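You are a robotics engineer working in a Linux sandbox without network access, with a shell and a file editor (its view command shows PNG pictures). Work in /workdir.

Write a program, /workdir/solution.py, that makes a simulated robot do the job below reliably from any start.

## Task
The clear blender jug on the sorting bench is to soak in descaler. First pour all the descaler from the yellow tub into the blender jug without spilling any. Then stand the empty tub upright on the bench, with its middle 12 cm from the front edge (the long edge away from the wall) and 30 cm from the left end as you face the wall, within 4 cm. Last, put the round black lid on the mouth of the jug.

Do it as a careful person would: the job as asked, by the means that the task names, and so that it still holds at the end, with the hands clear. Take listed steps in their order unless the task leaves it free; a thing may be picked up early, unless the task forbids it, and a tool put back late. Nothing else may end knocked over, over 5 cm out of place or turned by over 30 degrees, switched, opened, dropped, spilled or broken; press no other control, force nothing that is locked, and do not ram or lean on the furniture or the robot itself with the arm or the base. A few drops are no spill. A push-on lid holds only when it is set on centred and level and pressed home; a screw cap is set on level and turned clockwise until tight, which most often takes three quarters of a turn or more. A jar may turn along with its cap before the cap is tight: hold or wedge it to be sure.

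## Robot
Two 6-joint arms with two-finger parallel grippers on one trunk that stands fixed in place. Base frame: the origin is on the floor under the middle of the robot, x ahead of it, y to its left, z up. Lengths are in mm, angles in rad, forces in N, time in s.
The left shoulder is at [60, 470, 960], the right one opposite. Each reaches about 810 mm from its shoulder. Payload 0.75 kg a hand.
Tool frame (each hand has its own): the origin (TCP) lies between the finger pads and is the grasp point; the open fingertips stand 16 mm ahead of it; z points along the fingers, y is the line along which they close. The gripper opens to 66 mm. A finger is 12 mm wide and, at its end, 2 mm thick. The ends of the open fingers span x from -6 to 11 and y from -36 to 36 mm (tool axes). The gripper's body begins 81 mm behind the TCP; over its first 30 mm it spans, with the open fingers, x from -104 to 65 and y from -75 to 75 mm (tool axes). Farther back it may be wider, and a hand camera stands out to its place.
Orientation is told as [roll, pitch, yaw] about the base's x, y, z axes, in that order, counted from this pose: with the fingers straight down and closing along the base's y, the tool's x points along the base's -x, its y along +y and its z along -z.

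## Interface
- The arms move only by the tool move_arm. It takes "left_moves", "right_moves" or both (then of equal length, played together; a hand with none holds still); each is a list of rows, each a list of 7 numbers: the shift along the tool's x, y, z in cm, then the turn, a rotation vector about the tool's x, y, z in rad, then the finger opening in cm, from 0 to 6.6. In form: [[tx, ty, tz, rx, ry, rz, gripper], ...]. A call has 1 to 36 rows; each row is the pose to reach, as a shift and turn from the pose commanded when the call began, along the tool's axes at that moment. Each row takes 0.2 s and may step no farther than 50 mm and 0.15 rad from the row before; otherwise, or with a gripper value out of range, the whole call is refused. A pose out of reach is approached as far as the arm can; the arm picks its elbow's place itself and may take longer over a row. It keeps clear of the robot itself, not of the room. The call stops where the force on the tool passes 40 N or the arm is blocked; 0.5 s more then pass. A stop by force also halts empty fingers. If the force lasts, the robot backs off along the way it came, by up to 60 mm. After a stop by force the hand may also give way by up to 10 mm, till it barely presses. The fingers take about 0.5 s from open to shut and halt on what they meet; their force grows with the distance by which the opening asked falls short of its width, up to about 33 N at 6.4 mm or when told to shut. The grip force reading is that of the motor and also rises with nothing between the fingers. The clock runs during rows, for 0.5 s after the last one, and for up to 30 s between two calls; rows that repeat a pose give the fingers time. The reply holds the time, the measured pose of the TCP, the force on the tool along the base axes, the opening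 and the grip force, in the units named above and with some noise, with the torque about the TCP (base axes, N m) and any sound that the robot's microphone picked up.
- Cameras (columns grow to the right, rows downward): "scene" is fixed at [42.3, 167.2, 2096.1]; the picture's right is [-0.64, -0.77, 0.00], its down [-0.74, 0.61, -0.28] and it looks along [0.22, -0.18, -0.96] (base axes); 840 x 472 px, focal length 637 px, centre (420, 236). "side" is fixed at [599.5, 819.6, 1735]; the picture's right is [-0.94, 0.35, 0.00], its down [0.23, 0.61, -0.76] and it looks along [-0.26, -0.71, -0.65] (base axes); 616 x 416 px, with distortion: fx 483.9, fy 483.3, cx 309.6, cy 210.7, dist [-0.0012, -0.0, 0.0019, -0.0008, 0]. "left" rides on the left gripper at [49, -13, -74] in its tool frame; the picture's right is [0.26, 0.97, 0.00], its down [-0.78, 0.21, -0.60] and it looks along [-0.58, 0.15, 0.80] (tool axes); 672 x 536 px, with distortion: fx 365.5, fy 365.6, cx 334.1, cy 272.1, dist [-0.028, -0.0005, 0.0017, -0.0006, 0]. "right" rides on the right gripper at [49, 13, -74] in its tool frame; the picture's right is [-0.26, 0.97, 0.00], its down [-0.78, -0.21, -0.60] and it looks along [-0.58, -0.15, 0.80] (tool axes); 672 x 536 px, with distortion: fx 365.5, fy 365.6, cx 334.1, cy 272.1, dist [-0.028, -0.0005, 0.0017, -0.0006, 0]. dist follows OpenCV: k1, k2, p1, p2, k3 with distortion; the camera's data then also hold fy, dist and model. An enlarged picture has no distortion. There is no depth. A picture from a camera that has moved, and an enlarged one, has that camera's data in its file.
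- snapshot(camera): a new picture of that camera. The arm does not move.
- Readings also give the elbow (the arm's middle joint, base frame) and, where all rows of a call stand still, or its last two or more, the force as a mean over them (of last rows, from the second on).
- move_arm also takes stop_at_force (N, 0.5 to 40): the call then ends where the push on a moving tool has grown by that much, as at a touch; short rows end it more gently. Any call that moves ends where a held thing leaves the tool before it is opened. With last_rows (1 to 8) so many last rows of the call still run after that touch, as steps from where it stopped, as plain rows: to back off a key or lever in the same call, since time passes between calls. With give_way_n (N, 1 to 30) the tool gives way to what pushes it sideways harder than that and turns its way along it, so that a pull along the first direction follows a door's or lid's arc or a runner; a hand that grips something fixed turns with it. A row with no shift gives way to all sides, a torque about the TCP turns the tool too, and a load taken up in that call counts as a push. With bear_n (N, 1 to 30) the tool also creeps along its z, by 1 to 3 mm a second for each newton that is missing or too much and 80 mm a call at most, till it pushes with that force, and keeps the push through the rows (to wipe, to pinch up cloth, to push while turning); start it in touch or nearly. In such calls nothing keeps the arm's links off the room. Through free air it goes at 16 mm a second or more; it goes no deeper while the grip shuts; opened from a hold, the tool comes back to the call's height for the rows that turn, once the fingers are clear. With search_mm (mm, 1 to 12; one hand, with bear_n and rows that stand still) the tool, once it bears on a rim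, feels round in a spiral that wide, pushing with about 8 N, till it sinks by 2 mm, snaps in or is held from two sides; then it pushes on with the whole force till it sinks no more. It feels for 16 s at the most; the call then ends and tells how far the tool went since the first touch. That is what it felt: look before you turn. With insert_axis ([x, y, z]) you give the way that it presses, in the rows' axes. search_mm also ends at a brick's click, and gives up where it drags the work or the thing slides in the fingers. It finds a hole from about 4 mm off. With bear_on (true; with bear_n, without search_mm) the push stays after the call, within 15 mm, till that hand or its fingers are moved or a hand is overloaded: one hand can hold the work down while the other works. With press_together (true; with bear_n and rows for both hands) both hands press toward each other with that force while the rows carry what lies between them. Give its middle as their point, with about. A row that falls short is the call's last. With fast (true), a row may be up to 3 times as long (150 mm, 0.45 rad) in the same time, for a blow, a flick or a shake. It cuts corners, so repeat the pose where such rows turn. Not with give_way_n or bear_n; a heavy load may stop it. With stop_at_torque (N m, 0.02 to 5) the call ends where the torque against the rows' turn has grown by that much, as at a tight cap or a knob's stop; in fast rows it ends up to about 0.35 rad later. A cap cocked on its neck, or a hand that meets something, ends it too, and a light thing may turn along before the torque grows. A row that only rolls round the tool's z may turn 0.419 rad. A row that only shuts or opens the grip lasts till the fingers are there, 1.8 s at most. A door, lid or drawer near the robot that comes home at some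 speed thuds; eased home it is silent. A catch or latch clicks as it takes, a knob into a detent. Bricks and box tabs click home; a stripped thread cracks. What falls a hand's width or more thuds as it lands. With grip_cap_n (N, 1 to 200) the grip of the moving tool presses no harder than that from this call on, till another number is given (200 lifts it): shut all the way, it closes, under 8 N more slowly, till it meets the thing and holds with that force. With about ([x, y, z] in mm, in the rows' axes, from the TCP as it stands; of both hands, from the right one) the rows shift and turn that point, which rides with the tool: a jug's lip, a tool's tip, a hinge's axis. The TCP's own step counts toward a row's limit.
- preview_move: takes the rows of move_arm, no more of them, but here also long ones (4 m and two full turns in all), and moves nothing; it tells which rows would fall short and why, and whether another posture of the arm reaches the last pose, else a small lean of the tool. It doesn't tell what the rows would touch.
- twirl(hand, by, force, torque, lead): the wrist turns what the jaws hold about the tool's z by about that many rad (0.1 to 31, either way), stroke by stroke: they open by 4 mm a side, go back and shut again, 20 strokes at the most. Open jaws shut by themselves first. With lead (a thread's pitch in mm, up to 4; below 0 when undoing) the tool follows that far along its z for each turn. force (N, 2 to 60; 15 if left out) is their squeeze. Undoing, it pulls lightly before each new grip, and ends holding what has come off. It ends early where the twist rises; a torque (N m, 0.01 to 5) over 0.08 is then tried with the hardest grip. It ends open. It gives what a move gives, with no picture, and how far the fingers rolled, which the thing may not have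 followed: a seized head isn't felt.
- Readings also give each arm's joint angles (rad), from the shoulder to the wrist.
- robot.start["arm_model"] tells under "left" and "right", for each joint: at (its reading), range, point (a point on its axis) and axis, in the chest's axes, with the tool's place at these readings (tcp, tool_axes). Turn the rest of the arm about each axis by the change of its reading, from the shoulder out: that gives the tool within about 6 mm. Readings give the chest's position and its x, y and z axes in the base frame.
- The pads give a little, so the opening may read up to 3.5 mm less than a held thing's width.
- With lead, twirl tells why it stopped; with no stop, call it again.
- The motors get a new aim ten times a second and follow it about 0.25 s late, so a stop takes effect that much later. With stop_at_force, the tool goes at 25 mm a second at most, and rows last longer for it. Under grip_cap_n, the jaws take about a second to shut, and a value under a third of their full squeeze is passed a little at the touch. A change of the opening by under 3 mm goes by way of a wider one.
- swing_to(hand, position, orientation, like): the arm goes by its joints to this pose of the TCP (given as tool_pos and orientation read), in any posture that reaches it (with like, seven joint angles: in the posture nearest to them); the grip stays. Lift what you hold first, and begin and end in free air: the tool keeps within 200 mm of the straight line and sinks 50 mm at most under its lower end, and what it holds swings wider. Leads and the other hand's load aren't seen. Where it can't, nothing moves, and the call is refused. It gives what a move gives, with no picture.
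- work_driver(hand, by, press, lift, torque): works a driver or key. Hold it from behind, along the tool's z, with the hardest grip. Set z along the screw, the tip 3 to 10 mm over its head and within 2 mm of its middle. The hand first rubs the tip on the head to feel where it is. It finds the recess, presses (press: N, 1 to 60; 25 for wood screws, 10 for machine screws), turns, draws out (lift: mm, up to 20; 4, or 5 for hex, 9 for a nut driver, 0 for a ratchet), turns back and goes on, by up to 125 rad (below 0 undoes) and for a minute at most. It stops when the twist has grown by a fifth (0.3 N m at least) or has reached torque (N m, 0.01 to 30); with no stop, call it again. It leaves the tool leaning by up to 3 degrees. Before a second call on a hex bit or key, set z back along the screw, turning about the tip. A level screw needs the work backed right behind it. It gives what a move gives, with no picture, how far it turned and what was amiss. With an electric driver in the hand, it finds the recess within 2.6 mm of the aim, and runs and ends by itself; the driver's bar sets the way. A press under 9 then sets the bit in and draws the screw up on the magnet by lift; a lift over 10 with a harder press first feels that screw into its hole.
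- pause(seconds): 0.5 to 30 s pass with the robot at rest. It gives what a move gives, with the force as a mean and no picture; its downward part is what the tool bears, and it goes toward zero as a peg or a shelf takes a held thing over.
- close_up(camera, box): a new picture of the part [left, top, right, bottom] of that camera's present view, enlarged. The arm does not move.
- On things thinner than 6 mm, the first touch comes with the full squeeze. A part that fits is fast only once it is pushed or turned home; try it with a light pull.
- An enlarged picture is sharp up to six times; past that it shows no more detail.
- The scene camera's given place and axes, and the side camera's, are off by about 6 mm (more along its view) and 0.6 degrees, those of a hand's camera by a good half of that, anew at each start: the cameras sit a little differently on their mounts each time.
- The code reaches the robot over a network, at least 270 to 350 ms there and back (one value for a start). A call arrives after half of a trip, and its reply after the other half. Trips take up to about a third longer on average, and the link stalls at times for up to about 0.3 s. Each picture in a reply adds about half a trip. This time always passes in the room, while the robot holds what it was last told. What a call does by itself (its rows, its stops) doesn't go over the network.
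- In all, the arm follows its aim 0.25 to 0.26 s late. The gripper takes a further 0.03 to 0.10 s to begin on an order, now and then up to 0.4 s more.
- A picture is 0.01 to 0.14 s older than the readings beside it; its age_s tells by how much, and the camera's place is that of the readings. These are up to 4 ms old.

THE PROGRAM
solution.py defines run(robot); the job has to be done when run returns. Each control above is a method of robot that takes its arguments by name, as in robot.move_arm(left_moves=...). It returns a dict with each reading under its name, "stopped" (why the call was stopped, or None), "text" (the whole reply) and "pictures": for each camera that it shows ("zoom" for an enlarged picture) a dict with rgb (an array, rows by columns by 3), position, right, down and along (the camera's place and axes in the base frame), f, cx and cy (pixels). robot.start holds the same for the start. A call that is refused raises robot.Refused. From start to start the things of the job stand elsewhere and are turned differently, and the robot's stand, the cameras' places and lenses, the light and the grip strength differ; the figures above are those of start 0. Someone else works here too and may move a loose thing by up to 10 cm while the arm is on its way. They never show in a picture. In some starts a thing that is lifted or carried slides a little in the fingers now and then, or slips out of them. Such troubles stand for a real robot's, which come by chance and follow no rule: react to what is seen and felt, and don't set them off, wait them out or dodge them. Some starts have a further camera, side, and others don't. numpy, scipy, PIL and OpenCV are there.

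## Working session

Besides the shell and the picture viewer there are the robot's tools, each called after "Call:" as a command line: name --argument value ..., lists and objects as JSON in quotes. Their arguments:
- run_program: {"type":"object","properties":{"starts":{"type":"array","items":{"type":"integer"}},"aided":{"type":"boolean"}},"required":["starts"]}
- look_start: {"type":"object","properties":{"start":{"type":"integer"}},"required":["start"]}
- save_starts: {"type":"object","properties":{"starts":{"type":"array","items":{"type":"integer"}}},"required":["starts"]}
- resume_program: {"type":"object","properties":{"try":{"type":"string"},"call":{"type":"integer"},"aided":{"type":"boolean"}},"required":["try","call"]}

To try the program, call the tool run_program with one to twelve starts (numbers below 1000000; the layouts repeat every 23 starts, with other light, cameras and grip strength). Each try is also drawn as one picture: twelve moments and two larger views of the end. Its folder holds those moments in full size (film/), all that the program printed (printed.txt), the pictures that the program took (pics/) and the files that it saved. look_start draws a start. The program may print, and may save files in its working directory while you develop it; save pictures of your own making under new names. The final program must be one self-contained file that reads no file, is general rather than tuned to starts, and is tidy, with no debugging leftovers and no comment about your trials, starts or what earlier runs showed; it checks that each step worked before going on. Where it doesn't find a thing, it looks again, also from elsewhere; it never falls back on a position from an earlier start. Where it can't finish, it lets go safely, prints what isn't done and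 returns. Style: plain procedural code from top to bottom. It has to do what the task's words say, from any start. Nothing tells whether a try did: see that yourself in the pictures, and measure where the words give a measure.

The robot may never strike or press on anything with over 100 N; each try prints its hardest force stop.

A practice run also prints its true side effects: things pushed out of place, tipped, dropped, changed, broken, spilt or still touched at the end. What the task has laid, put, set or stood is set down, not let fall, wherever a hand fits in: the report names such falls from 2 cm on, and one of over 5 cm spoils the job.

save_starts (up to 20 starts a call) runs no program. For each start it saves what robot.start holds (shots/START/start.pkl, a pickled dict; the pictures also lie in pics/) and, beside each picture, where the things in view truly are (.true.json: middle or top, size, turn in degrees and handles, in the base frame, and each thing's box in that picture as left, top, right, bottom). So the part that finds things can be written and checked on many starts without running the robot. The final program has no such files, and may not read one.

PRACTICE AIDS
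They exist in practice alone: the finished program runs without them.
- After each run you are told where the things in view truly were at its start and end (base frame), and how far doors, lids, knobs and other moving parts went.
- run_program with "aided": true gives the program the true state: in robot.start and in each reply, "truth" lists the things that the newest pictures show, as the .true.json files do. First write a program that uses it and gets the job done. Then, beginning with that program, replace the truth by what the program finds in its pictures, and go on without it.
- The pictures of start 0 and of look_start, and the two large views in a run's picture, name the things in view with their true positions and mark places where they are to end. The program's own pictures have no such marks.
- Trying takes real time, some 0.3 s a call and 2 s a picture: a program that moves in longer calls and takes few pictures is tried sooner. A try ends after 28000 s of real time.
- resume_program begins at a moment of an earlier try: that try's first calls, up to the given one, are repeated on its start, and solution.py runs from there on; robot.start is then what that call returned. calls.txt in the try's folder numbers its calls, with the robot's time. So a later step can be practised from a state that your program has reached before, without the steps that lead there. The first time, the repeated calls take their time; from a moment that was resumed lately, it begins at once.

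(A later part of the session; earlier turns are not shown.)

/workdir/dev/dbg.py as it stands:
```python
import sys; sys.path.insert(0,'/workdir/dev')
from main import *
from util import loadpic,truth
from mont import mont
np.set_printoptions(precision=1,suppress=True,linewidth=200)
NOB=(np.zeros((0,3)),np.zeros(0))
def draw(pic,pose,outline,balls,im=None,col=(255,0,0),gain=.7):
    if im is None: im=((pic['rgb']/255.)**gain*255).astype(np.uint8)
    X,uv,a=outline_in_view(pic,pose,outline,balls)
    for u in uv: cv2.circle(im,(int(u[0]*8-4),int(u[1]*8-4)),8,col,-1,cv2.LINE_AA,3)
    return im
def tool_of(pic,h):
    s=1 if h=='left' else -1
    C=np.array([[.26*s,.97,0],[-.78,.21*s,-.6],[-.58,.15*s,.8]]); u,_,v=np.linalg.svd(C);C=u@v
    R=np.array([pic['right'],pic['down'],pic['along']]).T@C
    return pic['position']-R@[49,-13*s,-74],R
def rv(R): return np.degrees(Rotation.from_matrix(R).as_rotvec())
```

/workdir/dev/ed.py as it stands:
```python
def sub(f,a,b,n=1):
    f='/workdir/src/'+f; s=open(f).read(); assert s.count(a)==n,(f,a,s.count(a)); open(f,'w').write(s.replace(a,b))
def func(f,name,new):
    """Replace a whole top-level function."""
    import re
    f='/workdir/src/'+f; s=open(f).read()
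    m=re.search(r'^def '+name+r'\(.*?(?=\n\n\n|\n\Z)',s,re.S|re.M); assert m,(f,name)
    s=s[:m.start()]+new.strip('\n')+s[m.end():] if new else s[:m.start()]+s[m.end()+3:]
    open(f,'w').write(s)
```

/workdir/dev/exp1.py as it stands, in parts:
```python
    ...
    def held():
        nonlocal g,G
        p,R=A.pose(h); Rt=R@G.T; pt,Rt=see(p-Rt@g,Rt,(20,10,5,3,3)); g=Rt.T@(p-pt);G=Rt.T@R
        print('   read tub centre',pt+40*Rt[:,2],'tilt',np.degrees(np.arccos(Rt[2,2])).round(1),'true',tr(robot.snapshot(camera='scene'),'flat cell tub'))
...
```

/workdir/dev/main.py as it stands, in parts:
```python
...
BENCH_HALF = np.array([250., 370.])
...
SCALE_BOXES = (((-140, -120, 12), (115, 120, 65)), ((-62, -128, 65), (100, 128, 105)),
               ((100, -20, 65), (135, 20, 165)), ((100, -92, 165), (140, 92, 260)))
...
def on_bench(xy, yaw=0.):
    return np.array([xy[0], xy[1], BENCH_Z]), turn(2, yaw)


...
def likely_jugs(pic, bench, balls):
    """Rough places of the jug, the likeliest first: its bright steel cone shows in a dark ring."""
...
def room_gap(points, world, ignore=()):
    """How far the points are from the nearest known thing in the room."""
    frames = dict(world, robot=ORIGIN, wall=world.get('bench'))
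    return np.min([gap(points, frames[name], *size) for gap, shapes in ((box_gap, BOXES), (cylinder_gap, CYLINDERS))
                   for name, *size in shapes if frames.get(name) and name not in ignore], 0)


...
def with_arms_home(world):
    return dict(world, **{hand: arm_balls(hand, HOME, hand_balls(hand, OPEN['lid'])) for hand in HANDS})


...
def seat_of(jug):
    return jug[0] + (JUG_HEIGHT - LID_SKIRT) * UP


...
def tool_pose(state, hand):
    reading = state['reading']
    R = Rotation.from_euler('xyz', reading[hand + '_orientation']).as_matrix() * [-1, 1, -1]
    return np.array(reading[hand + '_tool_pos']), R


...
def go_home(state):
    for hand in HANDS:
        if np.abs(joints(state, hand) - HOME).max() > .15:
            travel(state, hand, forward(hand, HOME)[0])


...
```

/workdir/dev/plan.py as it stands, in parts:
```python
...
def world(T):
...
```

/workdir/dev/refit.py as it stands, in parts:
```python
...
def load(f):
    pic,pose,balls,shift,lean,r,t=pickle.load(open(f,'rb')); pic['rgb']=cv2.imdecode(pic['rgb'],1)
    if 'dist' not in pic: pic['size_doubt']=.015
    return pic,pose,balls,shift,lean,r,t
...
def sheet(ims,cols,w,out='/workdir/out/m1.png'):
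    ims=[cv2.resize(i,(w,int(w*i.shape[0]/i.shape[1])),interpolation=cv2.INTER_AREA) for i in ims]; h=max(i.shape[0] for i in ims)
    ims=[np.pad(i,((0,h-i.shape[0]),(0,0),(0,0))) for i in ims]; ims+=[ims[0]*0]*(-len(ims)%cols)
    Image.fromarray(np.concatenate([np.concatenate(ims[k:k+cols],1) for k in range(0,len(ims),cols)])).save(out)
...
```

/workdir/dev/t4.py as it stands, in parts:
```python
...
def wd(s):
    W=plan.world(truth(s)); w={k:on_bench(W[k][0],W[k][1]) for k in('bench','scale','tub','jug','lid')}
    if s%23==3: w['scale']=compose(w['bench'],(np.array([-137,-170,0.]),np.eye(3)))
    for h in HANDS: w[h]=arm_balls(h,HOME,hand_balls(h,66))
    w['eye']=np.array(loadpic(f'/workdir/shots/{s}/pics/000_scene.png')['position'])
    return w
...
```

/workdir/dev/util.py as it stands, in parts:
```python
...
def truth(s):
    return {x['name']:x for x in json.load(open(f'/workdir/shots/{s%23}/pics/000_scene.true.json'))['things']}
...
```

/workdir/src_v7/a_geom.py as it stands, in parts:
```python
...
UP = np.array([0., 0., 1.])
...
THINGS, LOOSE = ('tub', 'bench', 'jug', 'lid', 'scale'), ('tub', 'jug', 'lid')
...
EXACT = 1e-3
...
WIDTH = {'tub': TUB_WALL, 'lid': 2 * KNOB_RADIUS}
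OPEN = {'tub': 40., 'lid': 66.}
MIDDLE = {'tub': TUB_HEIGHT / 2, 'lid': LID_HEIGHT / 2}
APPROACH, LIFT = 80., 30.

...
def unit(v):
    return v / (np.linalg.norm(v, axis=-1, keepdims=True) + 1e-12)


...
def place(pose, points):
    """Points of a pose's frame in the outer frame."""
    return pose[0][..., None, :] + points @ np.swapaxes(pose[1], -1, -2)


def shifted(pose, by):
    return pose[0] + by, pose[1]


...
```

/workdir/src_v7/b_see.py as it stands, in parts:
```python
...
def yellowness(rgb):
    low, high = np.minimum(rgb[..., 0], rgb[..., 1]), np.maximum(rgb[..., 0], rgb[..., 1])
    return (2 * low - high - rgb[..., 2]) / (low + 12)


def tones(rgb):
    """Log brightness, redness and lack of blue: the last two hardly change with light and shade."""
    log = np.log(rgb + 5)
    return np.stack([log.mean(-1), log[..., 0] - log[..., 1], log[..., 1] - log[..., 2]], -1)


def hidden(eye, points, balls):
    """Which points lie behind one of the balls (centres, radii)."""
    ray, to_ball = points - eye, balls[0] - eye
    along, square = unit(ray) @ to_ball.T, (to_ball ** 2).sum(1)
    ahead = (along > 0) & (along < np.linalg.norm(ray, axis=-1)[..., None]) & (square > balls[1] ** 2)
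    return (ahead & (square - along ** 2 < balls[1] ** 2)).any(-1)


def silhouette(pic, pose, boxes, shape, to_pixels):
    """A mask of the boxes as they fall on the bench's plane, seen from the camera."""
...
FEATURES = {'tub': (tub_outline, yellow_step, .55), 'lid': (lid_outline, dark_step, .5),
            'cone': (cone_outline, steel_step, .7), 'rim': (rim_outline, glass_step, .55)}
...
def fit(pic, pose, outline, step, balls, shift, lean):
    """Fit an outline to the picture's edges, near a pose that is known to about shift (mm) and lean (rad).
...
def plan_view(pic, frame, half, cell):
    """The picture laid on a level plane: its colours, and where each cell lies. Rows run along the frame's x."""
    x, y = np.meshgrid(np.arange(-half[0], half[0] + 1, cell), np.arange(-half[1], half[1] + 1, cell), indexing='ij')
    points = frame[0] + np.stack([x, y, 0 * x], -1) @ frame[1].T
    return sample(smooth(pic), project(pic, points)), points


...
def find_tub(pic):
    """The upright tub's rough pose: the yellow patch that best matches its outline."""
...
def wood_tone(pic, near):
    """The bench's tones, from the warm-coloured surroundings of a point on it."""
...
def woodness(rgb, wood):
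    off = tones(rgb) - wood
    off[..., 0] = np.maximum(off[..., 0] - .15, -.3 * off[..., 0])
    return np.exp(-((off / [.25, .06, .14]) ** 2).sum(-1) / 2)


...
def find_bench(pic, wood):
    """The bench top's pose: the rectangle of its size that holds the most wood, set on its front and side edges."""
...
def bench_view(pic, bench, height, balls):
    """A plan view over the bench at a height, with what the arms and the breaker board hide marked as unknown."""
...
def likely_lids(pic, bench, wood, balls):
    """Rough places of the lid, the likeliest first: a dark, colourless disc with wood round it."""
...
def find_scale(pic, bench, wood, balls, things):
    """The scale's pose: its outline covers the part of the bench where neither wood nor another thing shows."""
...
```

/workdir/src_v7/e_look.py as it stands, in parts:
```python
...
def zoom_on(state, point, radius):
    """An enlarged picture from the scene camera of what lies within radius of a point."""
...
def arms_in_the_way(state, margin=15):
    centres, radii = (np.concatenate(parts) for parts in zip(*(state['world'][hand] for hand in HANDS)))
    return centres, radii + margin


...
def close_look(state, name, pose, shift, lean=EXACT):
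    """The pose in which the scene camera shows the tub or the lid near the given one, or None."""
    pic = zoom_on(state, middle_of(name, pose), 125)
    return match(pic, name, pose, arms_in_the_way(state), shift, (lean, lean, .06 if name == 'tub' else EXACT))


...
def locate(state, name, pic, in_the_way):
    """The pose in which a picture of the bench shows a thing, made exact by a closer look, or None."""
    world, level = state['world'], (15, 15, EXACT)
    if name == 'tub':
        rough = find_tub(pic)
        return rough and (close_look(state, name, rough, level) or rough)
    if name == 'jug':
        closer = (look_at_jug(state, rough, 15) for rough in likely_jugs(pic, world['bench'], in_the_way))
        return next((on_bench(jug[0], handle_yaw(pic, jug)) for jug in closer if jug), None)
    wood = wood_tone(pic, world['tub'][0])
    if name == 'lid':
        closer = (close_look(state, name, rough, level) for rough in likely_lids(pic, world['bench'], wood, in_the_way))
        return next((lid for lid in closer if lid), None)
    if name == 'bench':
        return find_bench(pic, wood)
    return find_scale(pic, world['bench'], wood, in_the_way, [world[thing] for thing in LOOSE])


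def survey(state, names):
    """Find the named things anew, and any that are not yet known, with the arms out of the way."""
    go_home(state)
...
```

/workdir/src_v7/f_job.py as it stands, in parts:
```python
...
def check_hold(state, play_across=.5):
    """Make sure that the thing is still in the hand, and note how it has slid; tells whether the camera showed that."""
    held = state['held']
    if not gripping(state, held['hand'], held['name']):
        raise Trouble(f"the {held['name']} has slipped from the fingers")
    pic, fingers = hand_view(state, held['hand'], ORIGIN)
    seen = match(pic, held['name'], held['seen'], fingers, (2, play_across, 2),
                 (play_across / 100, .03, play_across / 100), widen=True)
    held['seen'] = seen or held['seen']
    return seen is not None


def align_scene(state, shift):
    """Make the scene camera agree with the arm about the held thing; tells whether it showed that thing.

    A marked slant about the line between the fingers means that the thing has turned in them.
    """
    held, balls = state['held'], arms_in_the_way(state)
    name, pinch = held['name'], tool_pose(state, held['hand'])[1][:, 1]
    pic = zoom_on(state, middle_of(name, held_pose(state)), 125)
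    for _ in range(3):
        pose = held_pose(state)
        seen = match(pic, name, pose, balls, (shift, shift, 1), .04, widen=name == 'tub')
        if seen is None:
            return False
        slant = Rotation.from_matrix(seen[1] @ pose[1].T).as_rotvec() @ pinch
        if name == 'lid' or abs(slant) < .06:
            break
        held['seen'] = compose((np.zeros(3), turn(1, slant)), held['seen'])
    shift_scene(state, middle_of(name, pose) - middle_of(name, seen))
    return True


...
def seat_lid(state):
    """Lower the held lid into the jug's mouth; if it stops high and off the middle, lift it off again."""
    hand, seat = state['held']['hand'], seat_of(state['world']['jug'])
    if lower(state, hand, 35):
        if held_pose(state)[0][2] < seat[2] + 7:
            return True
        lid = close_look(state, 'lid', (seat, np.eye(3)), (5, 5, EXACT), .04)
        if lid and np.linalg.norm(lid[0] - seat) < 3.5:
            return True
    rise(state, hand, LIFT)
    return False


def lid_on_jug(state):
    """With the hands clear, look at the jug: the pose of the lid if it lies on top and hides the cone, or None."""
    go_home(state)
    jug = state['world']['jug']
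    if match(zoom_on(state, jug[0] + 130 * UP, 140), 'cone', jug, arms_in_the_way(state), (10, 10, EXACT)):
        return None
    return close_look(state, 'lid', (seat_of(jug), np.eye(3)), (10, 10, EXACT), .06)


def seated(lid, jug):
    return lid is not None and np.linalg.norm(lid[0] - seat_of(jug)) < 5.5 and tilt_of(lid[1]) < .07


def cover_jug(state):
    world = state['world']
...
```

```bash
cd /workdir/dev; python3 - <<'E'
from ed import *
func('f_job.py','lid_on_jug','''
def lid_on_jug(state):
    """With the hands clear, look at the jug: the pose of the lid if it lies on top and hides the cone, or None."""
    go_home(state)
    jug = state['world']['jug']
    cone = match(zoom_on(state, jug[0] + 130 * UP, 140), 'cone', jug, arms_in_the_way(state), (5, 5, EXACT))
    if cone and np.linalg.norm(cone[0] - jug[0]) < 12:
        return None
    return close_look(state, 'lid', (seat_of(jug), np.eye(3)), (10, 10, EXACT), .02)
''')
func('f_job.py','seated','''
def seated(lid, jug):
    """Whether the lid is so near the middle that its skirt is inside the jug's mouth."""
    return lid is not None and np.linalg.norm(lid[0] - seat_of(jug)) < 5
''')
sub('f_job.py',"(5, 5, EXACT), .04)\n        if lid and","(5, 5, EXACT), .02)\n        if lid and")
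func('b_see.py','match','''
def match(pic, feature, pose, balls, shift, lean=EXACT, drift=None):
    """The pose in which a feature shows near the given one, or None.

    After a poor fit, a better one is sought farther off; farther still if the thing may have slid by about drift.
    """
    outline, step, merit = FEATURES[feature]
    starts = [(pose, 1), (pose, 1.4), (pose, 2)] + ([] if drift is None else [(shifted(pose, drift), 2), (pose, 3.5)])
    best = None
    for start, wider in starts:
        found, quality = fit(pic, start, outline, step, balls, np.multiply(shift, wider), np.multiply(lean, wider))
        if quality - .08 * (wider - 1) > merit:
            best, merit = found, quality - .08 * (wider - 1)
        if merit > .75:
            break
    return best
''')
sub('f_job.py','''    seen = match(pic, held['name'], held['seen'], fingers, (2, play_across, 2),
                 (play_across / 100, .03, play_across / 100), widen=True)
''','''    sliding = -SLIDE[held['name']] * unit(tool_pose(state, held['hand'])[1][2] * [1, 0, 1])
    seen = match(pic, held['name'], held['seen'], fingers, (2, play_across, 2),
                 (play_across / 100, .03, play_across / 100), sliding)
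''')
sub('f_job.py',"(shift, shift, 1), .04, widen=name == 'tub')","(shift, shift, 1), .04, -SLIDE[name] * UP if name == 'tub' else None)")
sub('a_geom.py',"OPEN = {'tub': 40., 'lid': 66.}\n","OPEN = {'tub': 40., 'lid': 66.}\nSLIDE = {'tub': 13., 'lid': 4.}\n")
sub('e_look.py',"wood = wood_tone(pic, world['tub'][0])","wood = wood_tone(pic, world.get('bench', world['tub'])[0])")
E
cd ..; python3 dev/build.py; cat > dev/t33.py <<'E'
import sys,pickle; sys.path.insert(0,'dev')
from main import *
from util import truth
import plan
np.set_printoptions(precision=0,suppress=True,linewidth=200)
for s in range(int(sys.argv[1]),40,2):
    st=pickle.load(open(f'shots/{s}/start.pkl','rb')); pic=st['pictures']['scene']; W=plan.world(truth(s))
    w=with_arms_home({}); balls=tuple(np.concatenate(p) for p in zip(*w.values())); balls=balls[0],balls[1]+15
    tub=find_tub(pic); e=(tub[0]-W['tub'][0])*(1-UP); wood=wood_tone(pic,tub[0]); bench=find_bench(pic,wood); out=f'{s:2d}'
    for near in (tub[0],bench[0]):
        wood=wood_tone(pic,near); L=likely_lids(pic,bench,wood,balls)
        sc=find_scale(pic,bench,wood,balls,[shifted(W[k],e) for k in LOOSE])
        out+=' | lids %-16s scale %s'%([int(np.linalg.norm((l[0]-e-W['lid'][0])[:2])) for l in L], sc and (sc[0]-e-W['scale'][0])[:2])
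    print(out,flush=True)
E
python3 dev/t33.py 0 > /tmp/a0 2>&1 & python3 dev/t33.py 1 > /tmp/a1 2>&1; wait; sort -n /tmp/a0 /tmp/a1
```

```text
 0 | lids [4, 445]         scale [-5.  4.] | lids [4]              scale [-5. -2.]
 1 | lids [6]              scale [-4.  1.] | lids [6]              scale [-4.  1.]
 2 | lids [8]              scale [-7. -2.] | lids [8]              scale [-7. -2.]
 3 | lids [7, 324]         scale [-35.  22.] | lids [4]              scale [-35.  22.]
 4 | lids [4]              scale [-3. -1.] | lids [4]              scale [-3. -1.]
 5 | lids [4]              scale [0. 3.] | lids [7]              scale [ 0. -3.]
 6 | lids [6]              scale [-1. -1.] | lids [6]              scale [-1. -1.]
 7 | lids [5]              scale [-3.  3.] | lids [8]              scale [-3.  3.]
 8 | lids [5]              scale [-1.  4.] | lids [5]              scale [-1.  4.]
 9 | lids [9]              scale [-6. -3.] | lids [5]              scale [-12.  -3.]
10 | lids [1]              scale [-8. -2.] | lids [1]              scale [-8. -2.]
11 | lids [10]             scale [-8. 10.] | lids [10]             scale [-8. 10.]
12 | lids [7]              scale [ 3. -1.] | lids [7]              scale [ 3. -1.]
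13 | lids [6]              scale [2. 1.] | lids [6]              scale [ 2. -5.]
14 | lids [4]              scale [-2. -2.] | lids [5]              scale [-2. -2.]
15 | lids [3, 306]         scale [1. 1.] | lids [3]              scale [1. 1.]
16 | lids [7]              scale [-6. -0.] | lids [7]              scale [-6. -0.]
17 | lids [1, 374]         scale [-5.  1.] | lids [1, 374]         scale [-5.  1.]
18 | lids [7]              scale [-7. -3.] | lids [5]              scale [-7. -3.]
19 | lids [6]              scale [-4. -0.] | lids [6]              scale [79. -8.]
20 | lids [4]              scale [-7.  0.] | lids [6]              scale [-7.  0.]
21 | lids [7, 442]         scale [-5.  5.] | lids [7]              scale [-5.  5.]
22 | lids [7]              scale [-5.  2.] | lids [2]              scale [-5.  2.]
23 | lids [7]              scale [-10.   5.] | lids [7]              scale [-10.   5.]
24 | lids [4]              scale [-2.  2.] | lids [4]              scale [-2.  2.]
25 | lids [5]              scale [-6. -1.] | lids [5]              scale [-6. -1.]
26 | lids [5]              scale [-38.  14.] | lids [3]              scale [-38.  14.]
27 | lids [5]              scale [-11.  -1.] | lids [5]              scale [-11.  -1.]
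28 | lids [9]              scale [-5.  1.] | lids [7]              scale [-5.  1.]
29 | lids [0]              scale [  2. -11.] | lids [0]              scale [  2. -11.]
30 | lids [7]              scale [-6.  3.] | lids [7]              scale [-6.  3.]
31 | lids [6]              scale [2. 2.] | lids [6]              scale [2. 2.]
32 | lids [1]              scale [-3. -2.] | lids [1]              scale [-3. -2.]
33 | lids [5]              scale [-5. -2.] | lids [4]              scale [-5. -2.]
34 | lids [4]              scale [-4.  6.] | lids [4]              scale [-4.  0.]
35 | lids [3]              scale [-7. -2.] | lids [1]              scale [-7. -2.]
36 | lids [8]              scale [-7.  0.] | lids [8]              scale [-7.  0.]
37 | lids [9]              scale [-9.  2.] | lids [9]              scale [-9.  2.]
38 | lids [4, 332]         scale [-5.  7.] | lids [4]              scale [-5.  7.]
39 | lids [7]              scale [-5.  2.] | lids [6]              scale [-5.  2.]
```

```bash
cd /workdir; cat > dev/t34.py <<'E'
import sys,pickle; sys.path.insert(0,'dev')
from refit import *
from util import truth
import plan
ims=[]
for s in map(int,sys.argv[1:]):
    st=pickle.load(open(f'shots/{s}/start.pkl','rb')); pic=st['pictures']['scene']; W=plan.world(truth(s))
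    w=with_arms_home({}); balls=tuple(np.concatenate(p) for p in zip(*w.values())); balls=balls[0],balls[1]+15
    tub=find_tub(pic); e=(tub[0]-W['tub'][0])*(1-UP); wood=wood_tone(pic,tub[0]); bench=find_bench(pic,wood)
    rgb,points=bench_view(pic,bench,0,balls); ims.append(np.nan_to_num(rgb).astype(np.uint8)[::-1,::-1])
    for near in (tub[0],bench[0]):
        wood=wood_tone(pic,near); print(s,np.round(wood*100)); v=np.nan_to_num(woodness(rgb,wood),nan=.5)
        im=np.repeat((v*255).astype(np.uint8)[...,None],3,2)
        sc=find_scale(pic,bench,wood,balls,[shifted(W[k],e) for k in LOOSE])
        m=silhouette(pic, sc, SCALE_BOXES, v.shape,lambda p: ((p - points[0, 0]) @ bench[1] / 4)[:, 1::-1])
        im[m^ndimage.binary_erosion(m)]=(255,0,0); ims.append(im[::-1,::-1])
sheet([cv2.resize(i,None,fx=3,fy=3) for i in ims],3,500)
E
python3 dev/t34.py 19 3 9
```

```text
19 [452.   7.  18.]
19 [446.   0.  16.]
3 [445.  12.  23.]
3 [435.  12.  24.]
9 [446.  11.  17.]
9 [440.   9.  15.]
```

View /workdir/out/m1.png

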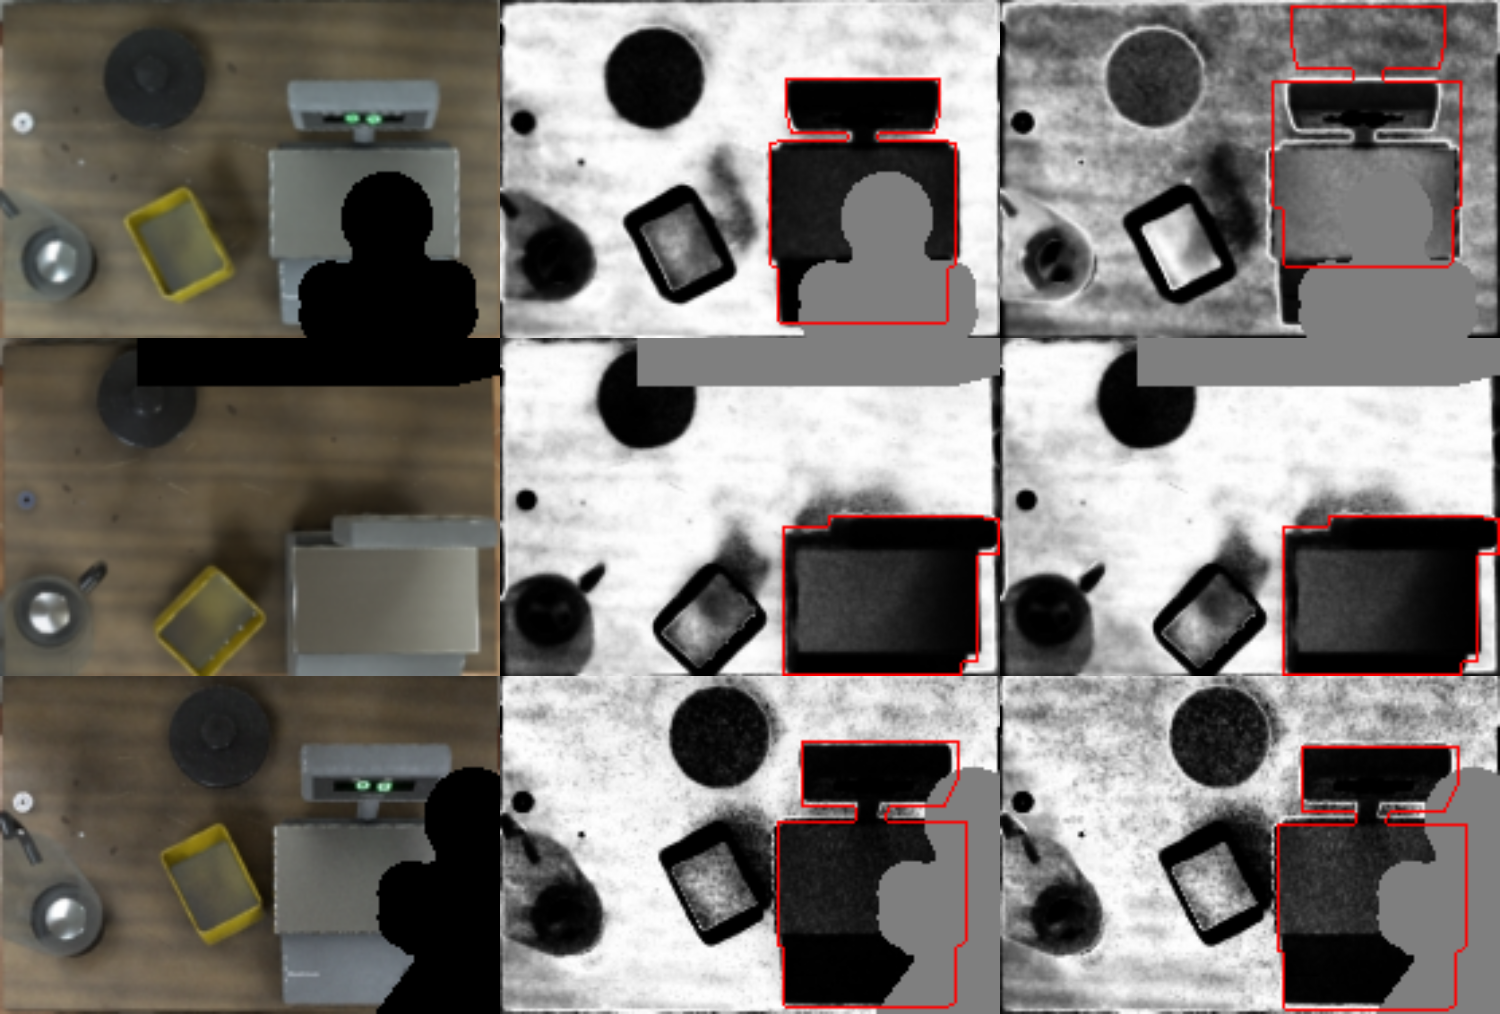

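```bash
cd /workdir/dev; python3 - <<'E'
from ed import *
func('b_see.py','wood_tone','''
def wood_tone(pic, frame, half, shares):
    """The wood's tones: those of the cells in a level rectangle that rank between two shares (in %) by warmth."""
    rgb, _ = plan_view(pic, frame, half, 4)
    tone = tones(rgb)[yellowness(rgb) < .3]
    warmth = tone[:, 1] + tone[:, 2]
    low, high = np.percentile(warmth, shares)
    return np.median(tone[(warmth >= low) & (warmth <= high)], 0)
''')
E
cd ..; python3 dev/build.py; cat > dev/t35.py <<'E'
import sys,pickle; sys.path.insert(0,'dev')
from main import *
from util import truth
import plan
np.set_printoptions(precision=0,suppress=True,linewidth=200)
E={}
for s in range(40):
    st=pickle.load(open(f'shots/{s}/start.pkl','rb')); pic=st['pictures']['scene']; W=plan.world(truth(s))
    w=with_arms_home({}); balls=tuple(np.concatenate(p) for p in zip(*w.values())); balls=balls[0],balls[1]+15
    rgb,pts=plan_view(pic,W['bench'],BENCH_HALF-20,4); eye=np.array(pic['position'])
    free=~hidden(eye,pts,balls)&np.isfinite(rgb[...,0])
    for t in np.linspace(0,.25,10): free&=room_gap(pts+t*(eye-pts),W,('bench','robot'))>15
    true=np.median(tones(rgb)[free],0)
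    for k,(fr,h,sh) in {'tub35':(W['tub'],(170,170),(35,75)),'tub50':(W['tub'],(170,170),(50,80)),'tub55':(W['tub'],(170,170),(55,85)),'tub60':(W['tub'],(150,150),(60,90)),'b35':(W['bench'],BENCH_HALF,(35,75)),'b50':(W['bench'],BENCH_HALF,(50,80)),'b55':(W['bench'],BENCH_HALF,(55,85))}.items():
        E.setdefault(k,[]).append(np.linalg.norm((wood_tone(pic,on_bench(fr[0]) if k[0]=='t' else fr,h,sh)-true)/[.25,.06,.14]))
for k,v in E.items(): print(k,np.round(np.percentile(v,[50,90,100]),2).tolist(),np.argsort(v)[-3:])
E
python3 dev/t35.py
```

```text
Traceback (most recent call last):
  File "/workdir/dev/t35.py", line 10, in <module>
    rgb,pts=plan_view(pic,W['bench'],BENCH_HALF-20,4); eye=np.array(pic['position'])
            ~~~~~~~~~^^^^^^^^^^^^^^^^^^^^^^^^^^^^^^^^
  File "/workdir/dev/main.py", line 466, in plan_view
    points = frame[0] + np.stack([x, y, 0 * x], -1) @ frame[1].T
                        ~~~~~~~~~~~~~~~~~~~~~~~~~~~~^~~~~~~~~~~~
ValueError: matmul: Input operand 1 does not have enough dimensions (has 0, gufunc core with signature (n?,k),(k,m?)->(n?,m?) requires 1)
```

```bash
cd /workdir; cat dev/plan.py | head -30; cat dev/t4.py | head -30; cat dev/t16.py
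```

```text
import numpy as np
from kin import *
def hand_spheres(h,w):
    S=[[x,y,-88,18] for x in(-14,10) for y in(-60,-30,0,30,60)]
    S+=[[-88,0,-105,32],[-48,0,-112,22],[0,0,-120,34],[0,0,-160,34],[0,0,-200,34],[49,13 if h=='right' else -13,-74,16]]
    for s in(-1,1): S+=[[2,s*(w/2+2),9,7],[2,s*(w/2+4),-10,9],[2,s*(w/2+9),-35,14],[4,s*(w/2+14),-60,19]]
    return np.array(S,float)
def arm_spheres(h,q,w):
    p,R,E,W=fk(h,q); S=hand_spheres(h,w)
    P=p[...,None,:]+np.einsum('...ij,kj->...ki',R,S[:,:3])
    t=np.array([.13,.25,.4,.52,.64,.76,.88,1]); rf=np.array([42,50,30,30,30,30,30,45.])
    Fa=W[...,None,:]+t[:,None]*(E-W)[...,None,:]
    t=np.array([.2,.4,.6,.8]);U=SH[h]+t[:,None]*(E-SH[h])[...,None,:]
    return np.concatenate([P,Fa,U],-2),np.r_[S[:,3],rf,[38]*4]
def dbox(P,o,yaw,lo,hi):
    Q=(P-o)@rz(np.float64(yaw)); lo=np.array(lo);hi=np.array(hi)
    d=np.abs(Q-(lo+hi)/2)-(hi-lo)/2
    return np.linalg.norm(np.maximum(d,0),axis=-1)+np.minimum(d.max(-1),0)
def dcyl(P,o,r,z0,z1):
    Q=P-o;d=np.stack([np.hypot(Q[...,0],Q[...,1])-r,np.maximum(z0-Q[...,2],Q[...,2]-z1)],-1)
    return np.linalg.norm(np.maximum(d,0),axis=-1)+np.minimum(d.max(-1),0)
def world(T):
    b=T['sorting bench'];W={}
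    W['bench']=(np.array(b['top'],float),np.radians(b['yaw']+90.))
    if 'scrap scale' in T: s=np.array(T['scrap scale']['centre'][:2]+[860.])
    else: s=W['bench'][0]+rz(W['bench'][1])@[-137,-205,0]
    W['scale']=(s,W['bench'][1])
    t=T['flat cell tub'];W['tub']=(np.array(t['centre'][:2]+[860.]),np.radians(float(t['yaw'])))
    j=T['blender jug'];a=np.radians(float(j['yaw']));W['jug']=(np.array(j['centre'][:2]+[860.])-25*np.array([np.cos(a),np.sin(a),0]),a)
    W['lid']=(np.array(T['blender lid']['centre'][:2]+[860.]),0.)
from dbg import *
import plan,time
def wd(s):
    W=plan.world(truth(s)); w={k:on_bench(W[k][0],W[k][1]) for k in('bench','scale','tub','jug','lid')}
    if s%23==3: w['scale']=compose(w['bench'],(np.array([-137,-170,0.]),np.eye(3)))
    for h in HANDS: w[h]=arm_balls(h,HOME,hand_balls(h,66))
    w['eye']=np.array(loadpic(f'/workdir/shots/{s}/pics/000_scene.png')['position'])
    return w
def show(p):
    if p is None: return 'None'
    rt,h,g,a,b=p
    return f"{rt:.2f} {h} {g[0]} lean {np.degrees(np.pi-tilt_of(g[1])):.0f} {'up' if g[1][2,0]>0 else 'dn'} -> {b[0]}"
if __name__=='__main__':
  for s in range(23):
    w=wd(s);t=time.time();u=pouring_uses(w);p=choose('tub',u,w,[])
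    print(s,'tub',len(u),show(p),round(time.time()-t,1))
    if p is None or p[0]<.55: print('      detour',show(choose('tub',detour_uses('tub',u,w),w,[])),round(time.time()-t,1))
    w['tub']=compose(w['bench'],(TUB_SPOT,np.eye(3)));t=time.time()
    eye=loadpic(f'/workdir/shots/{s}/pics/000_scene.png')['position']
    u=covering_uses(w);p=choose('lid',u,w,[])
    print(s,'lid',len(u),show(p),round(time.time()-t,1))
    if p is None or p[0]<.55: print('      detour',show(choose('lid',detour_uses('lid',u,w),w,[])),round(time.time()-t,1))
from t4 import *
for s in map(int,sys.argv[1:]):
    w=wd(s); t=time.time(); u=pouring_uses(w); p=choose('tub',u,w,[]); ex=''
    if p:
        r,way=best_pour(p[1],p[2],w); ex='pour %.2f aside %.0f spout %.0f head %s share %.2f'%(r,way[0],np.degrees(way[1]),np.degrees(way[2]).round(),jug_share_past(p[1],'tub',p[2],pour_pose(w,way,BRINK),w))
    print(s,len(u),show(p)[:60].split('->')[0],ex,'%.0fs'%(time.time()-t),flush=True)
```

```bash
cd /workdir; sed -i 's/^import plan$/from t4 import wd/; s/W=plan.world(truth(s))/W=wd(s)/' dev/t35.py; python3 dev/t35.py
```

```text
tub35 [0.3, 0.44, 0.55] [39  2 25]
tub50 [0.25, 0.42, 0.44] [26 16 18]
tub55 [0.23, 0.46, 0.7] [24 16 26]
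tub60 [0.42, 0.65, 1.02] [24 15 26]
b35 [0.36, 0.5, 0.67] [38 13 37]
b50 [0.1, 0.17, 0.26] [38 36 37]
b55 [0.06, 0.12, 0.18] [18  2 16]
```

```bash
cd /workdir/dev; python3 - <<'E'
from ed import *
sub('e_look.py','''    wood = wood_tone(pic, world.get('bench', world['tub'])[0])
    if name == 'lid':
        closer = (close_look(state, name, rough, level) for rough in likely_lids(pic, world['bench'], wood, in_the_way))
        return next((lid for lid in closer if lid), None)
    if name == 'bench':
        return find_bench(pic, wood)
''','''    if name == 'bench':
        return find_bench(pic, wood_tone(pic, world['tub'], (170, 170), (50, 80)))
    wood = wood_tone(pic, world['bench'], BENCH_HALF, (55, 85))
    if name == 'lid':
        closer = (close_look(state, name, rough, level) for rough in likely_lids(pic, world['bench'], wood, in_the_way))
        return next((lid for lid in closer if lid), None)
''')
E
cd ..; python3 dev/build.py; cat > dev/t33.py <<'E'
import sys,pickle; sys.path.insert(0,'dev')
from main import *
from t4 import wd
np.set_printoptions(precision=0,suppress=True,linewidth=200)
for s in range(int(sys.argv[1]),int(sys.argv[2]),2):
    st=pickle.load(open(f'shots/{s}/start.pkl','rb')); pic=st['pictures']['scene']; W=wd(s)
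    w=with_arms_home({}); balls=tuple(np.concatenate(p) for p in zip(*w.values())); balls=balls[0],balls[1]+15
    tub=find_tub(pic); e=(tub[0]-W['tub'][0])*(1-UP); bench=find_bench(pic,wood_tone(pic,tub,(170,170),(50,80))); out=f'{s:2d} bench {(bench[0]-e-W["bench"][0])[:2]} {np.degrees(Rotation.from_matrix(bench[1]@W["bench"][1].T).magnitude()):.1f}'
    wood=wood_tone(pic,bench,BENCH_HALF,(55,85)); L=likely_lids(pic,bench,wood,balls); J=likely_jugs(pic,bench,balls)
    sc=find_scale(pic,bench,wood,balls,[shifted(W[k],e) for k in LOOSE]); d=lambda L,k: [int(np.linalg.norm((l[0]-e-W[k][0])[:2])) for l in L]
    out+=' | lids %-12s jugs %-16s scale %s'%(d(L,'lid'),d(J,'jug'), sc and (sc[0]-e-W['scale'][0])[:2])
    print(out,flush=True)
E
python3 dev/t33.py 0 40 > /tmp/a0 2>&1 & python3 dev/t33.py 1 40 > /tmp/a1 2>&1; wait; sort -n /tmp/a0 /tmp/a1
```

```text
 0 bench [-10.   2.] 0.0 | lids [4]          jugs [6]              scale [-5. -2.]
 1 bench [-7.  1.] 0.5 | lids [7]          jugs [5]              scale [-5. -2.]
 2 bench [-4.  0.] 0.0 | lids [9]          jugs [2, 426]         scale [-7.  2.]
 3 bench [-3.  4.] 0.0 | lids [6]          jugs [3]              scale [-5. -4.]
 4 bench [-3.  4.] 0.5 | lids [4]          jugs [9, 588]         scale [-3. -1.]
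 5 bench [-6.  1.] 0.5 | lids [7]          jugs [4]              scale [0. 3.]
 6 bench [-9.  3.] 0.0 | lids [6]          jugs [5]              scale [-1. -1.]
 7 bench [-1.  7.] 0.0 | lids [8]          jugs [2, 564]         scale [-3.  3.]
 8 bench [-2.  2.] 0.0 | lids [6]          jugs [8]              scale [-3.  4.]
 9 bench [-8.  1.] 0.0 | lids [5]          jugs [2]              scale [-6. -3.]
10 bench [-4.  1.] 0.5 | lids [1]          jugs [5, 575]         scale [-8. -2.]
11 bench [-7. 11.] 0.5 | lids [13]         jugs [11]             scale [-3.  6.]
12 bench [-0.  3.] 0.0 | lids [7]          jugs [5]              scale [ 3. -1.]
13 bench [-1.  2.] 0.0 | lids [6]          jugs [5]              scale [2. 1.]
14 bench [-44.  -5.] 0.5 | lids [7]          jugs [4]              scale [-4. -2.]
15 bench [-9. -0.] 1.0 | lids [3, 306]     jugs [2]              scale [1. 1.]
16 bench [-2.  4.] 0.5 | lids [7, 204]     jugs [0]              scale [-6. -0.]
17 bench [-8.  4.] 0.5 | lids [1, 374]     jugs [3, 607]         scale [-5.  1.]
18 bench [-3. -6.] 0.5 | lids [7]          jugs [7]              scale [-7. -3.]
19 bench [-6. -4.] 1.0 | lids [8]          jugs [1, 358]         scale [-6. -0.]
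20 bench [-3.  9.] 1.0 | lids [4]          jugs [3]              scale [-7.  0.]
21 bench [-3. 10.] 0.0 | lids [6]          jugs [5, 602]         scale [-1.  6.]
22 bench [-8.  5.] 0.5 | lids [3]          jugs [7]              scale [-7.  2.]
23 bench [-1.  8.] 0.5 | lids [7]          jugs [4]              scale [-10.   5.]
24 bench [1. 5.] 0.5 | lids [4]          jugs [5, 558]         scale [-2.  2.]
25 bench [-3.  3.] 0.0 | lids [5]          jugs [6]              scale [-6. -1.]
26 bench [-2.  1.] 0.0 | lids [3]          jugs [2]              scale [ -9. -11.]
27 bench [-6. -1.] 1.0 | lids [6]          jugs [3]              scale [-11.   3.]
28 bench [-4.  5.] 0.0 | lids [9]          jugs [7]              scale [-5.  1.]
29 bench [ 2. -4.] 1.0 | lids [0]          jugs [10, 498]        scale [  2. -11.]
30 bench [-2.  6.] 0.5 | lids [7]          jugs [8]              scale [-6.  3.]
31 bench [2. 3.] 0.0 | lids [6]          jugs [3]              scale [ 1. -1.]
32 bench [-11.   2.] 0.0 | lids [1]          jugs [10]             scale [-3. -2.]
33 bench [-2.  2.] 0.0 | lids [5]          jugs [4]              scale [-5. -2.]
34 bench [-8.  6.] 0.0 | lids [7]          jugs [4]              scale [-6.  2.]
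35 bench [-1. -0.] 1.0 | lids [1]          jugs [4]              scale [-7. -2.]
36 bench [-4.  1.] 0.0 | lids [8]          jugs [3]              scale [-7.  0.]
37 bench [-8.  0.] 0.0 | lids [9]          jugs [3]              scale [-3.  2.]
38 bench [-7.  6.] 0.5 | lids [4]          jugs [3]              scale [-5.  7.]
39 bench [-3.  6.] 0.5 | lids [7]          jugs [5]              scale [-5.  2.]
```

Call:
save_starts --starts '[40,41,42,43,44,45,46,47,48,49,50,51,52,53,54,55,56,57,58,59]'

```text
shots/40: start.pkl, pics/000_scene.true.json, pics/000_right.true.json, pics/000_left.true.json, pics/000_side.true.json
shots/41: start.pkl, pics/000_scene.true.json, pics/000_right.true.json, pics/000_left.true.json, pics/000_side.true.json
shots/42: start.pkl, pics/000_scene.true.json, pics/000_right.true.json, pics/000_left.true.json, pics/000_side.true.json
shots/43: start.pkl, pics/000_scene.true.json, pics/000_right.true.json, pics/000_left.true.json, pics/000_side.true.json
shots/44: start.pkl, pics/000_scene.true.json, pics/000_right.true.json, pics/000_left.true.json, pics/000_side.true.json
shots/45: start.pkl, pics/000_scene.true.json, pics/000_right.true.json, pics/000_left.true.json, pics/000_side.true.json
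shots/46: start.pkl, pics/000_scene.true.json, pics/000_right.true.json, pics/000_left.true.json, pics/000_side.true.json
shots/47: start.pkl, pics/000_scene.true.json, pics/000_right.true.json, pics/000_left.true.json, pics/000_side.true.json
shots/48: start.pkl, pics/000_scene.true.json, pics/000_right.true.json, pics/000_left.true.json, pics/000_side.true.json
shots/49: start.pkl, pics/000_scene.true.json, pics/000_right.true.json, pics/000_left.true.json, pics/000_side.true.json
shots/50: start.pkl, pics/000_scene.true.json, pics/000_right.true.json, pics/000_left.true.json, pics/000_side.true.json
shots/51: start.pkl, pics/000_scene.true.json, pics/000_right.true.json, pics/000_left.true.json, pics/000_side.true.json
shots/52: start.pkl, pics/000_scene.true.json, pics/000_right.true.json, pics/000_left.true.json, pics/000_side.true.json
shots/53: start.pkl, pics/000_scene.true.json, pics/000_right.true.json, pics/000_left.true.json, pics/000_side.true.json
shots/54: start.pkl, pics/000_scene.true.json, pics/000_right.true.json, pics/000_left.true.json, pics/000_side.true.json
shots/55: start.pkl, pics/000_scene.true.json, pics/000_right.true.json, pics/000_left.true.json, pics/000_side.true.json
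shots/56: start.pkl, pics/000_scene.true.json, pics/000_right.true.json, pics/000_left.true.json, pics/000_side.true.json
shots/57: start.pkl, pics/000_scene.true.json, pics/000_right.true.json, pics/000_left.true.json, pics/000_side.true.json
shots/58: start.pkl, pics/000_scene.true.json, pics/000_right.true.json, pics/000_left.true.json, pics/000_side.true.json
shots/59: start.pkl, pics/000_scene.true.json, pics/000_right.true.json, pics/000_left.true.json, pics/000_side.true.json
```

```bash
cd /workdir; cat > dev/t36.py <<'E'
import sys,pickle; sys.path.insert(0,'dev')
from refit import *
from t4 import wd
ims=[]
for s in map(int,sys.argv[1:]):
    st=pickle.load(open(f'shots/{s}/start.pkl','rb')); pic=st['pictures']['scene']; W=wd(s)
    tub=find_tub(pic); wood=wood_tone(pic,tub,(170,170),(50,80)); bench=find_bench(pic,wood)
    rgb,points=plan_view(pic,W['bench'],BENCH_HALF+90,2)
    for im in (np.nan_to_num(rgb)*1.4,np.repeat(np.nan_to_num(woodness(rgb,wood))[...,None]*255,3,2)):
        im=np.clip(im,0,255).astype(np.uint8)
        c=(place(bench,np.array([[-250,-370,0],[250,-370,0],[250,370,0],[-250,370,0.]]))-points[0,0])@W['bench'][1]/2
        for p in c: cv2.circle(im,(int(p[1]),int(p[0])),3,(255,0,0),-1)
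        ims.append(im[::-1,::-1])
sheet(ims,2,800)
E
python3 dev/t36.py 14 32
```

```text
(no output)
```

View /workdir/out/m1.png

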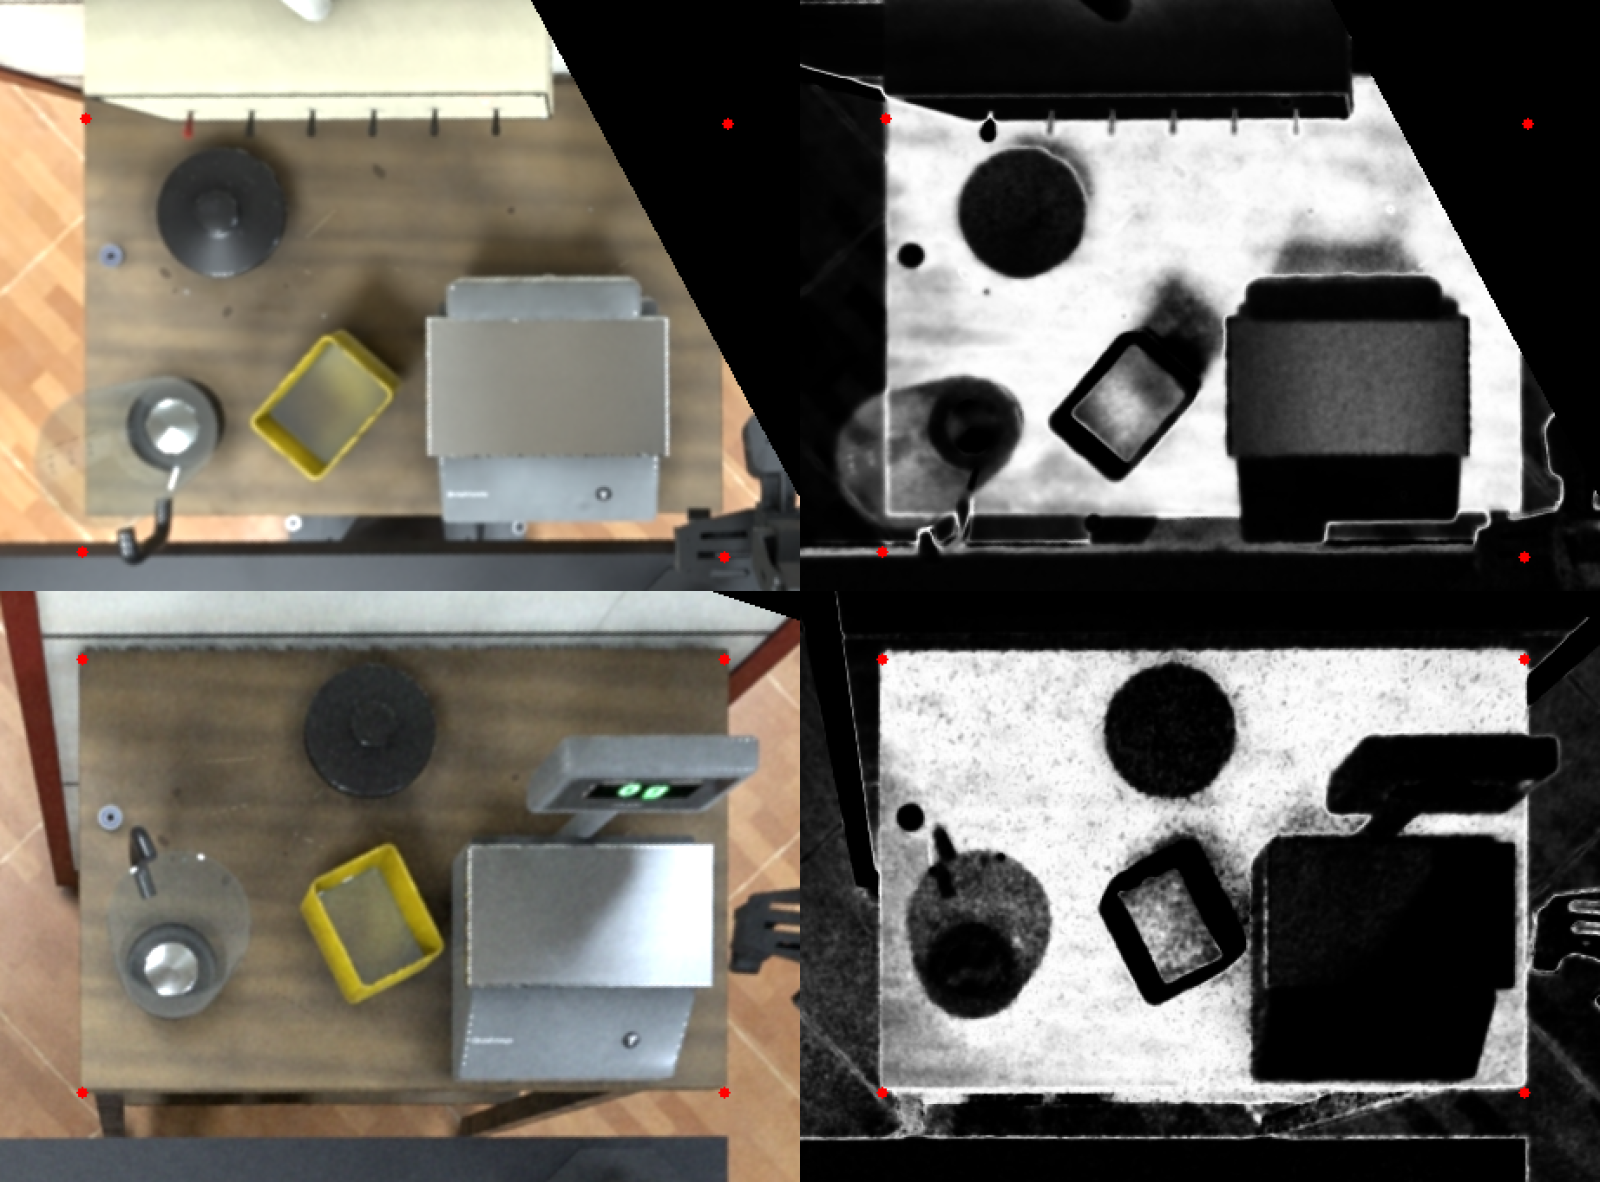

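Call:
save_starts --starts '[60,61,62,63,64,65,66,67,68,69,70,71,72,73,74,75,76,77,78,79]'

```text
shots/60: start.pkl, pics/000_scene.true.json, pics/000_right.true.json, pics/000_left.true.json, pics/000_side.true.json
shots/61: start.pkl, pics/000_scene.true.json, pics/000_right.true.json, pics/000_left.true.json, pics/000_side.true.json
shots/62: start.pkl, pics/000_scene.true.json, pics/000_right.true.json, pics/000_left.true.json, pics/000_side.true.json
shots/63: start.pkl, pics/000_scene.true.json, pics/000_right.true.json, pics/000_left.true.json, pics/000_side.true.json
shots/64: start.pkl, pics/000_scene.true.json, pics/000_right.true.json, pics/000_left.true.json, pics/000_side.true.json
shots/65: start.pkl, pics/000_scene.true.json, pics/000_right.true.json, pics/000_left.true.json, pics/000_side.true.json
shots/66: start.pkl, pics/000_scene.true.json, pics/000_right.true.json, pics/000_left.true.json, pics/000_side.true.json
shots/67: start.pkl, pics/000_scene.true.json, pics/000_right.true.json, pics/000_left.true.json, pics/000_side.true.json
shots/68: start.pkl, pics/000_scene.true.json, pics/000_right.true.json, pics/000_left.true.json, pics/000_side.true.json
shots/69: start.pkl, pics/000_scene.true.json, pics/000_right.true.json, pics/000_left.true.json, pics/000_side.true.json
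shots/70: start.pkl, pics/000_scene.true.json, pics/000_right.true.json, pics/000_left.true.json, pics/000_side.true.json
shots/71: start.pkl, pics/000_scene.true.json, pics/000_right.true.json, pics/000_left.true.json, pics/000_side.true.json
shots/72: start.pkl, pics/000_scene.true.json, pics/000_right.true.json, pics/000_left.true.json, pics/000_side.true.json
shots/73: start.pkl, pics/000_scene.true.json, pics/000_right.true.json, pics/000_left.true.json, pics/000_side.true.json
shots/74: start.pkl, pics/000_scene.true.json, pics/000_right.true.json, pics/000_left.true.json, pics/000_side.true.json
shots/75: start.pkl, pics/000_scene.true.json, pics/000_right.true.json, pics/000_left.true.json, pics/000_side.true.json
shots/76: start.pkl, pics/000_scene.true.json, pics/000_right.true.json, pics/000_left.true.json, pics/000_side.true.json
shots/77: start.pkl, pics/000_scene.true.json, pics/000_right.true.json, pics/000_left.true.json, pics/000_side.true.json
shots/78: start.pkl, pics/000_scene.true.json, pics/000_right.true.json, pics/000_left.true.json, pics/000_side.true.json
shots/79: start.pkl, pics/000_scene.true.json, pics/000_right.true.json, pics/000_left.true.json, pics/000_side.true.json
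```

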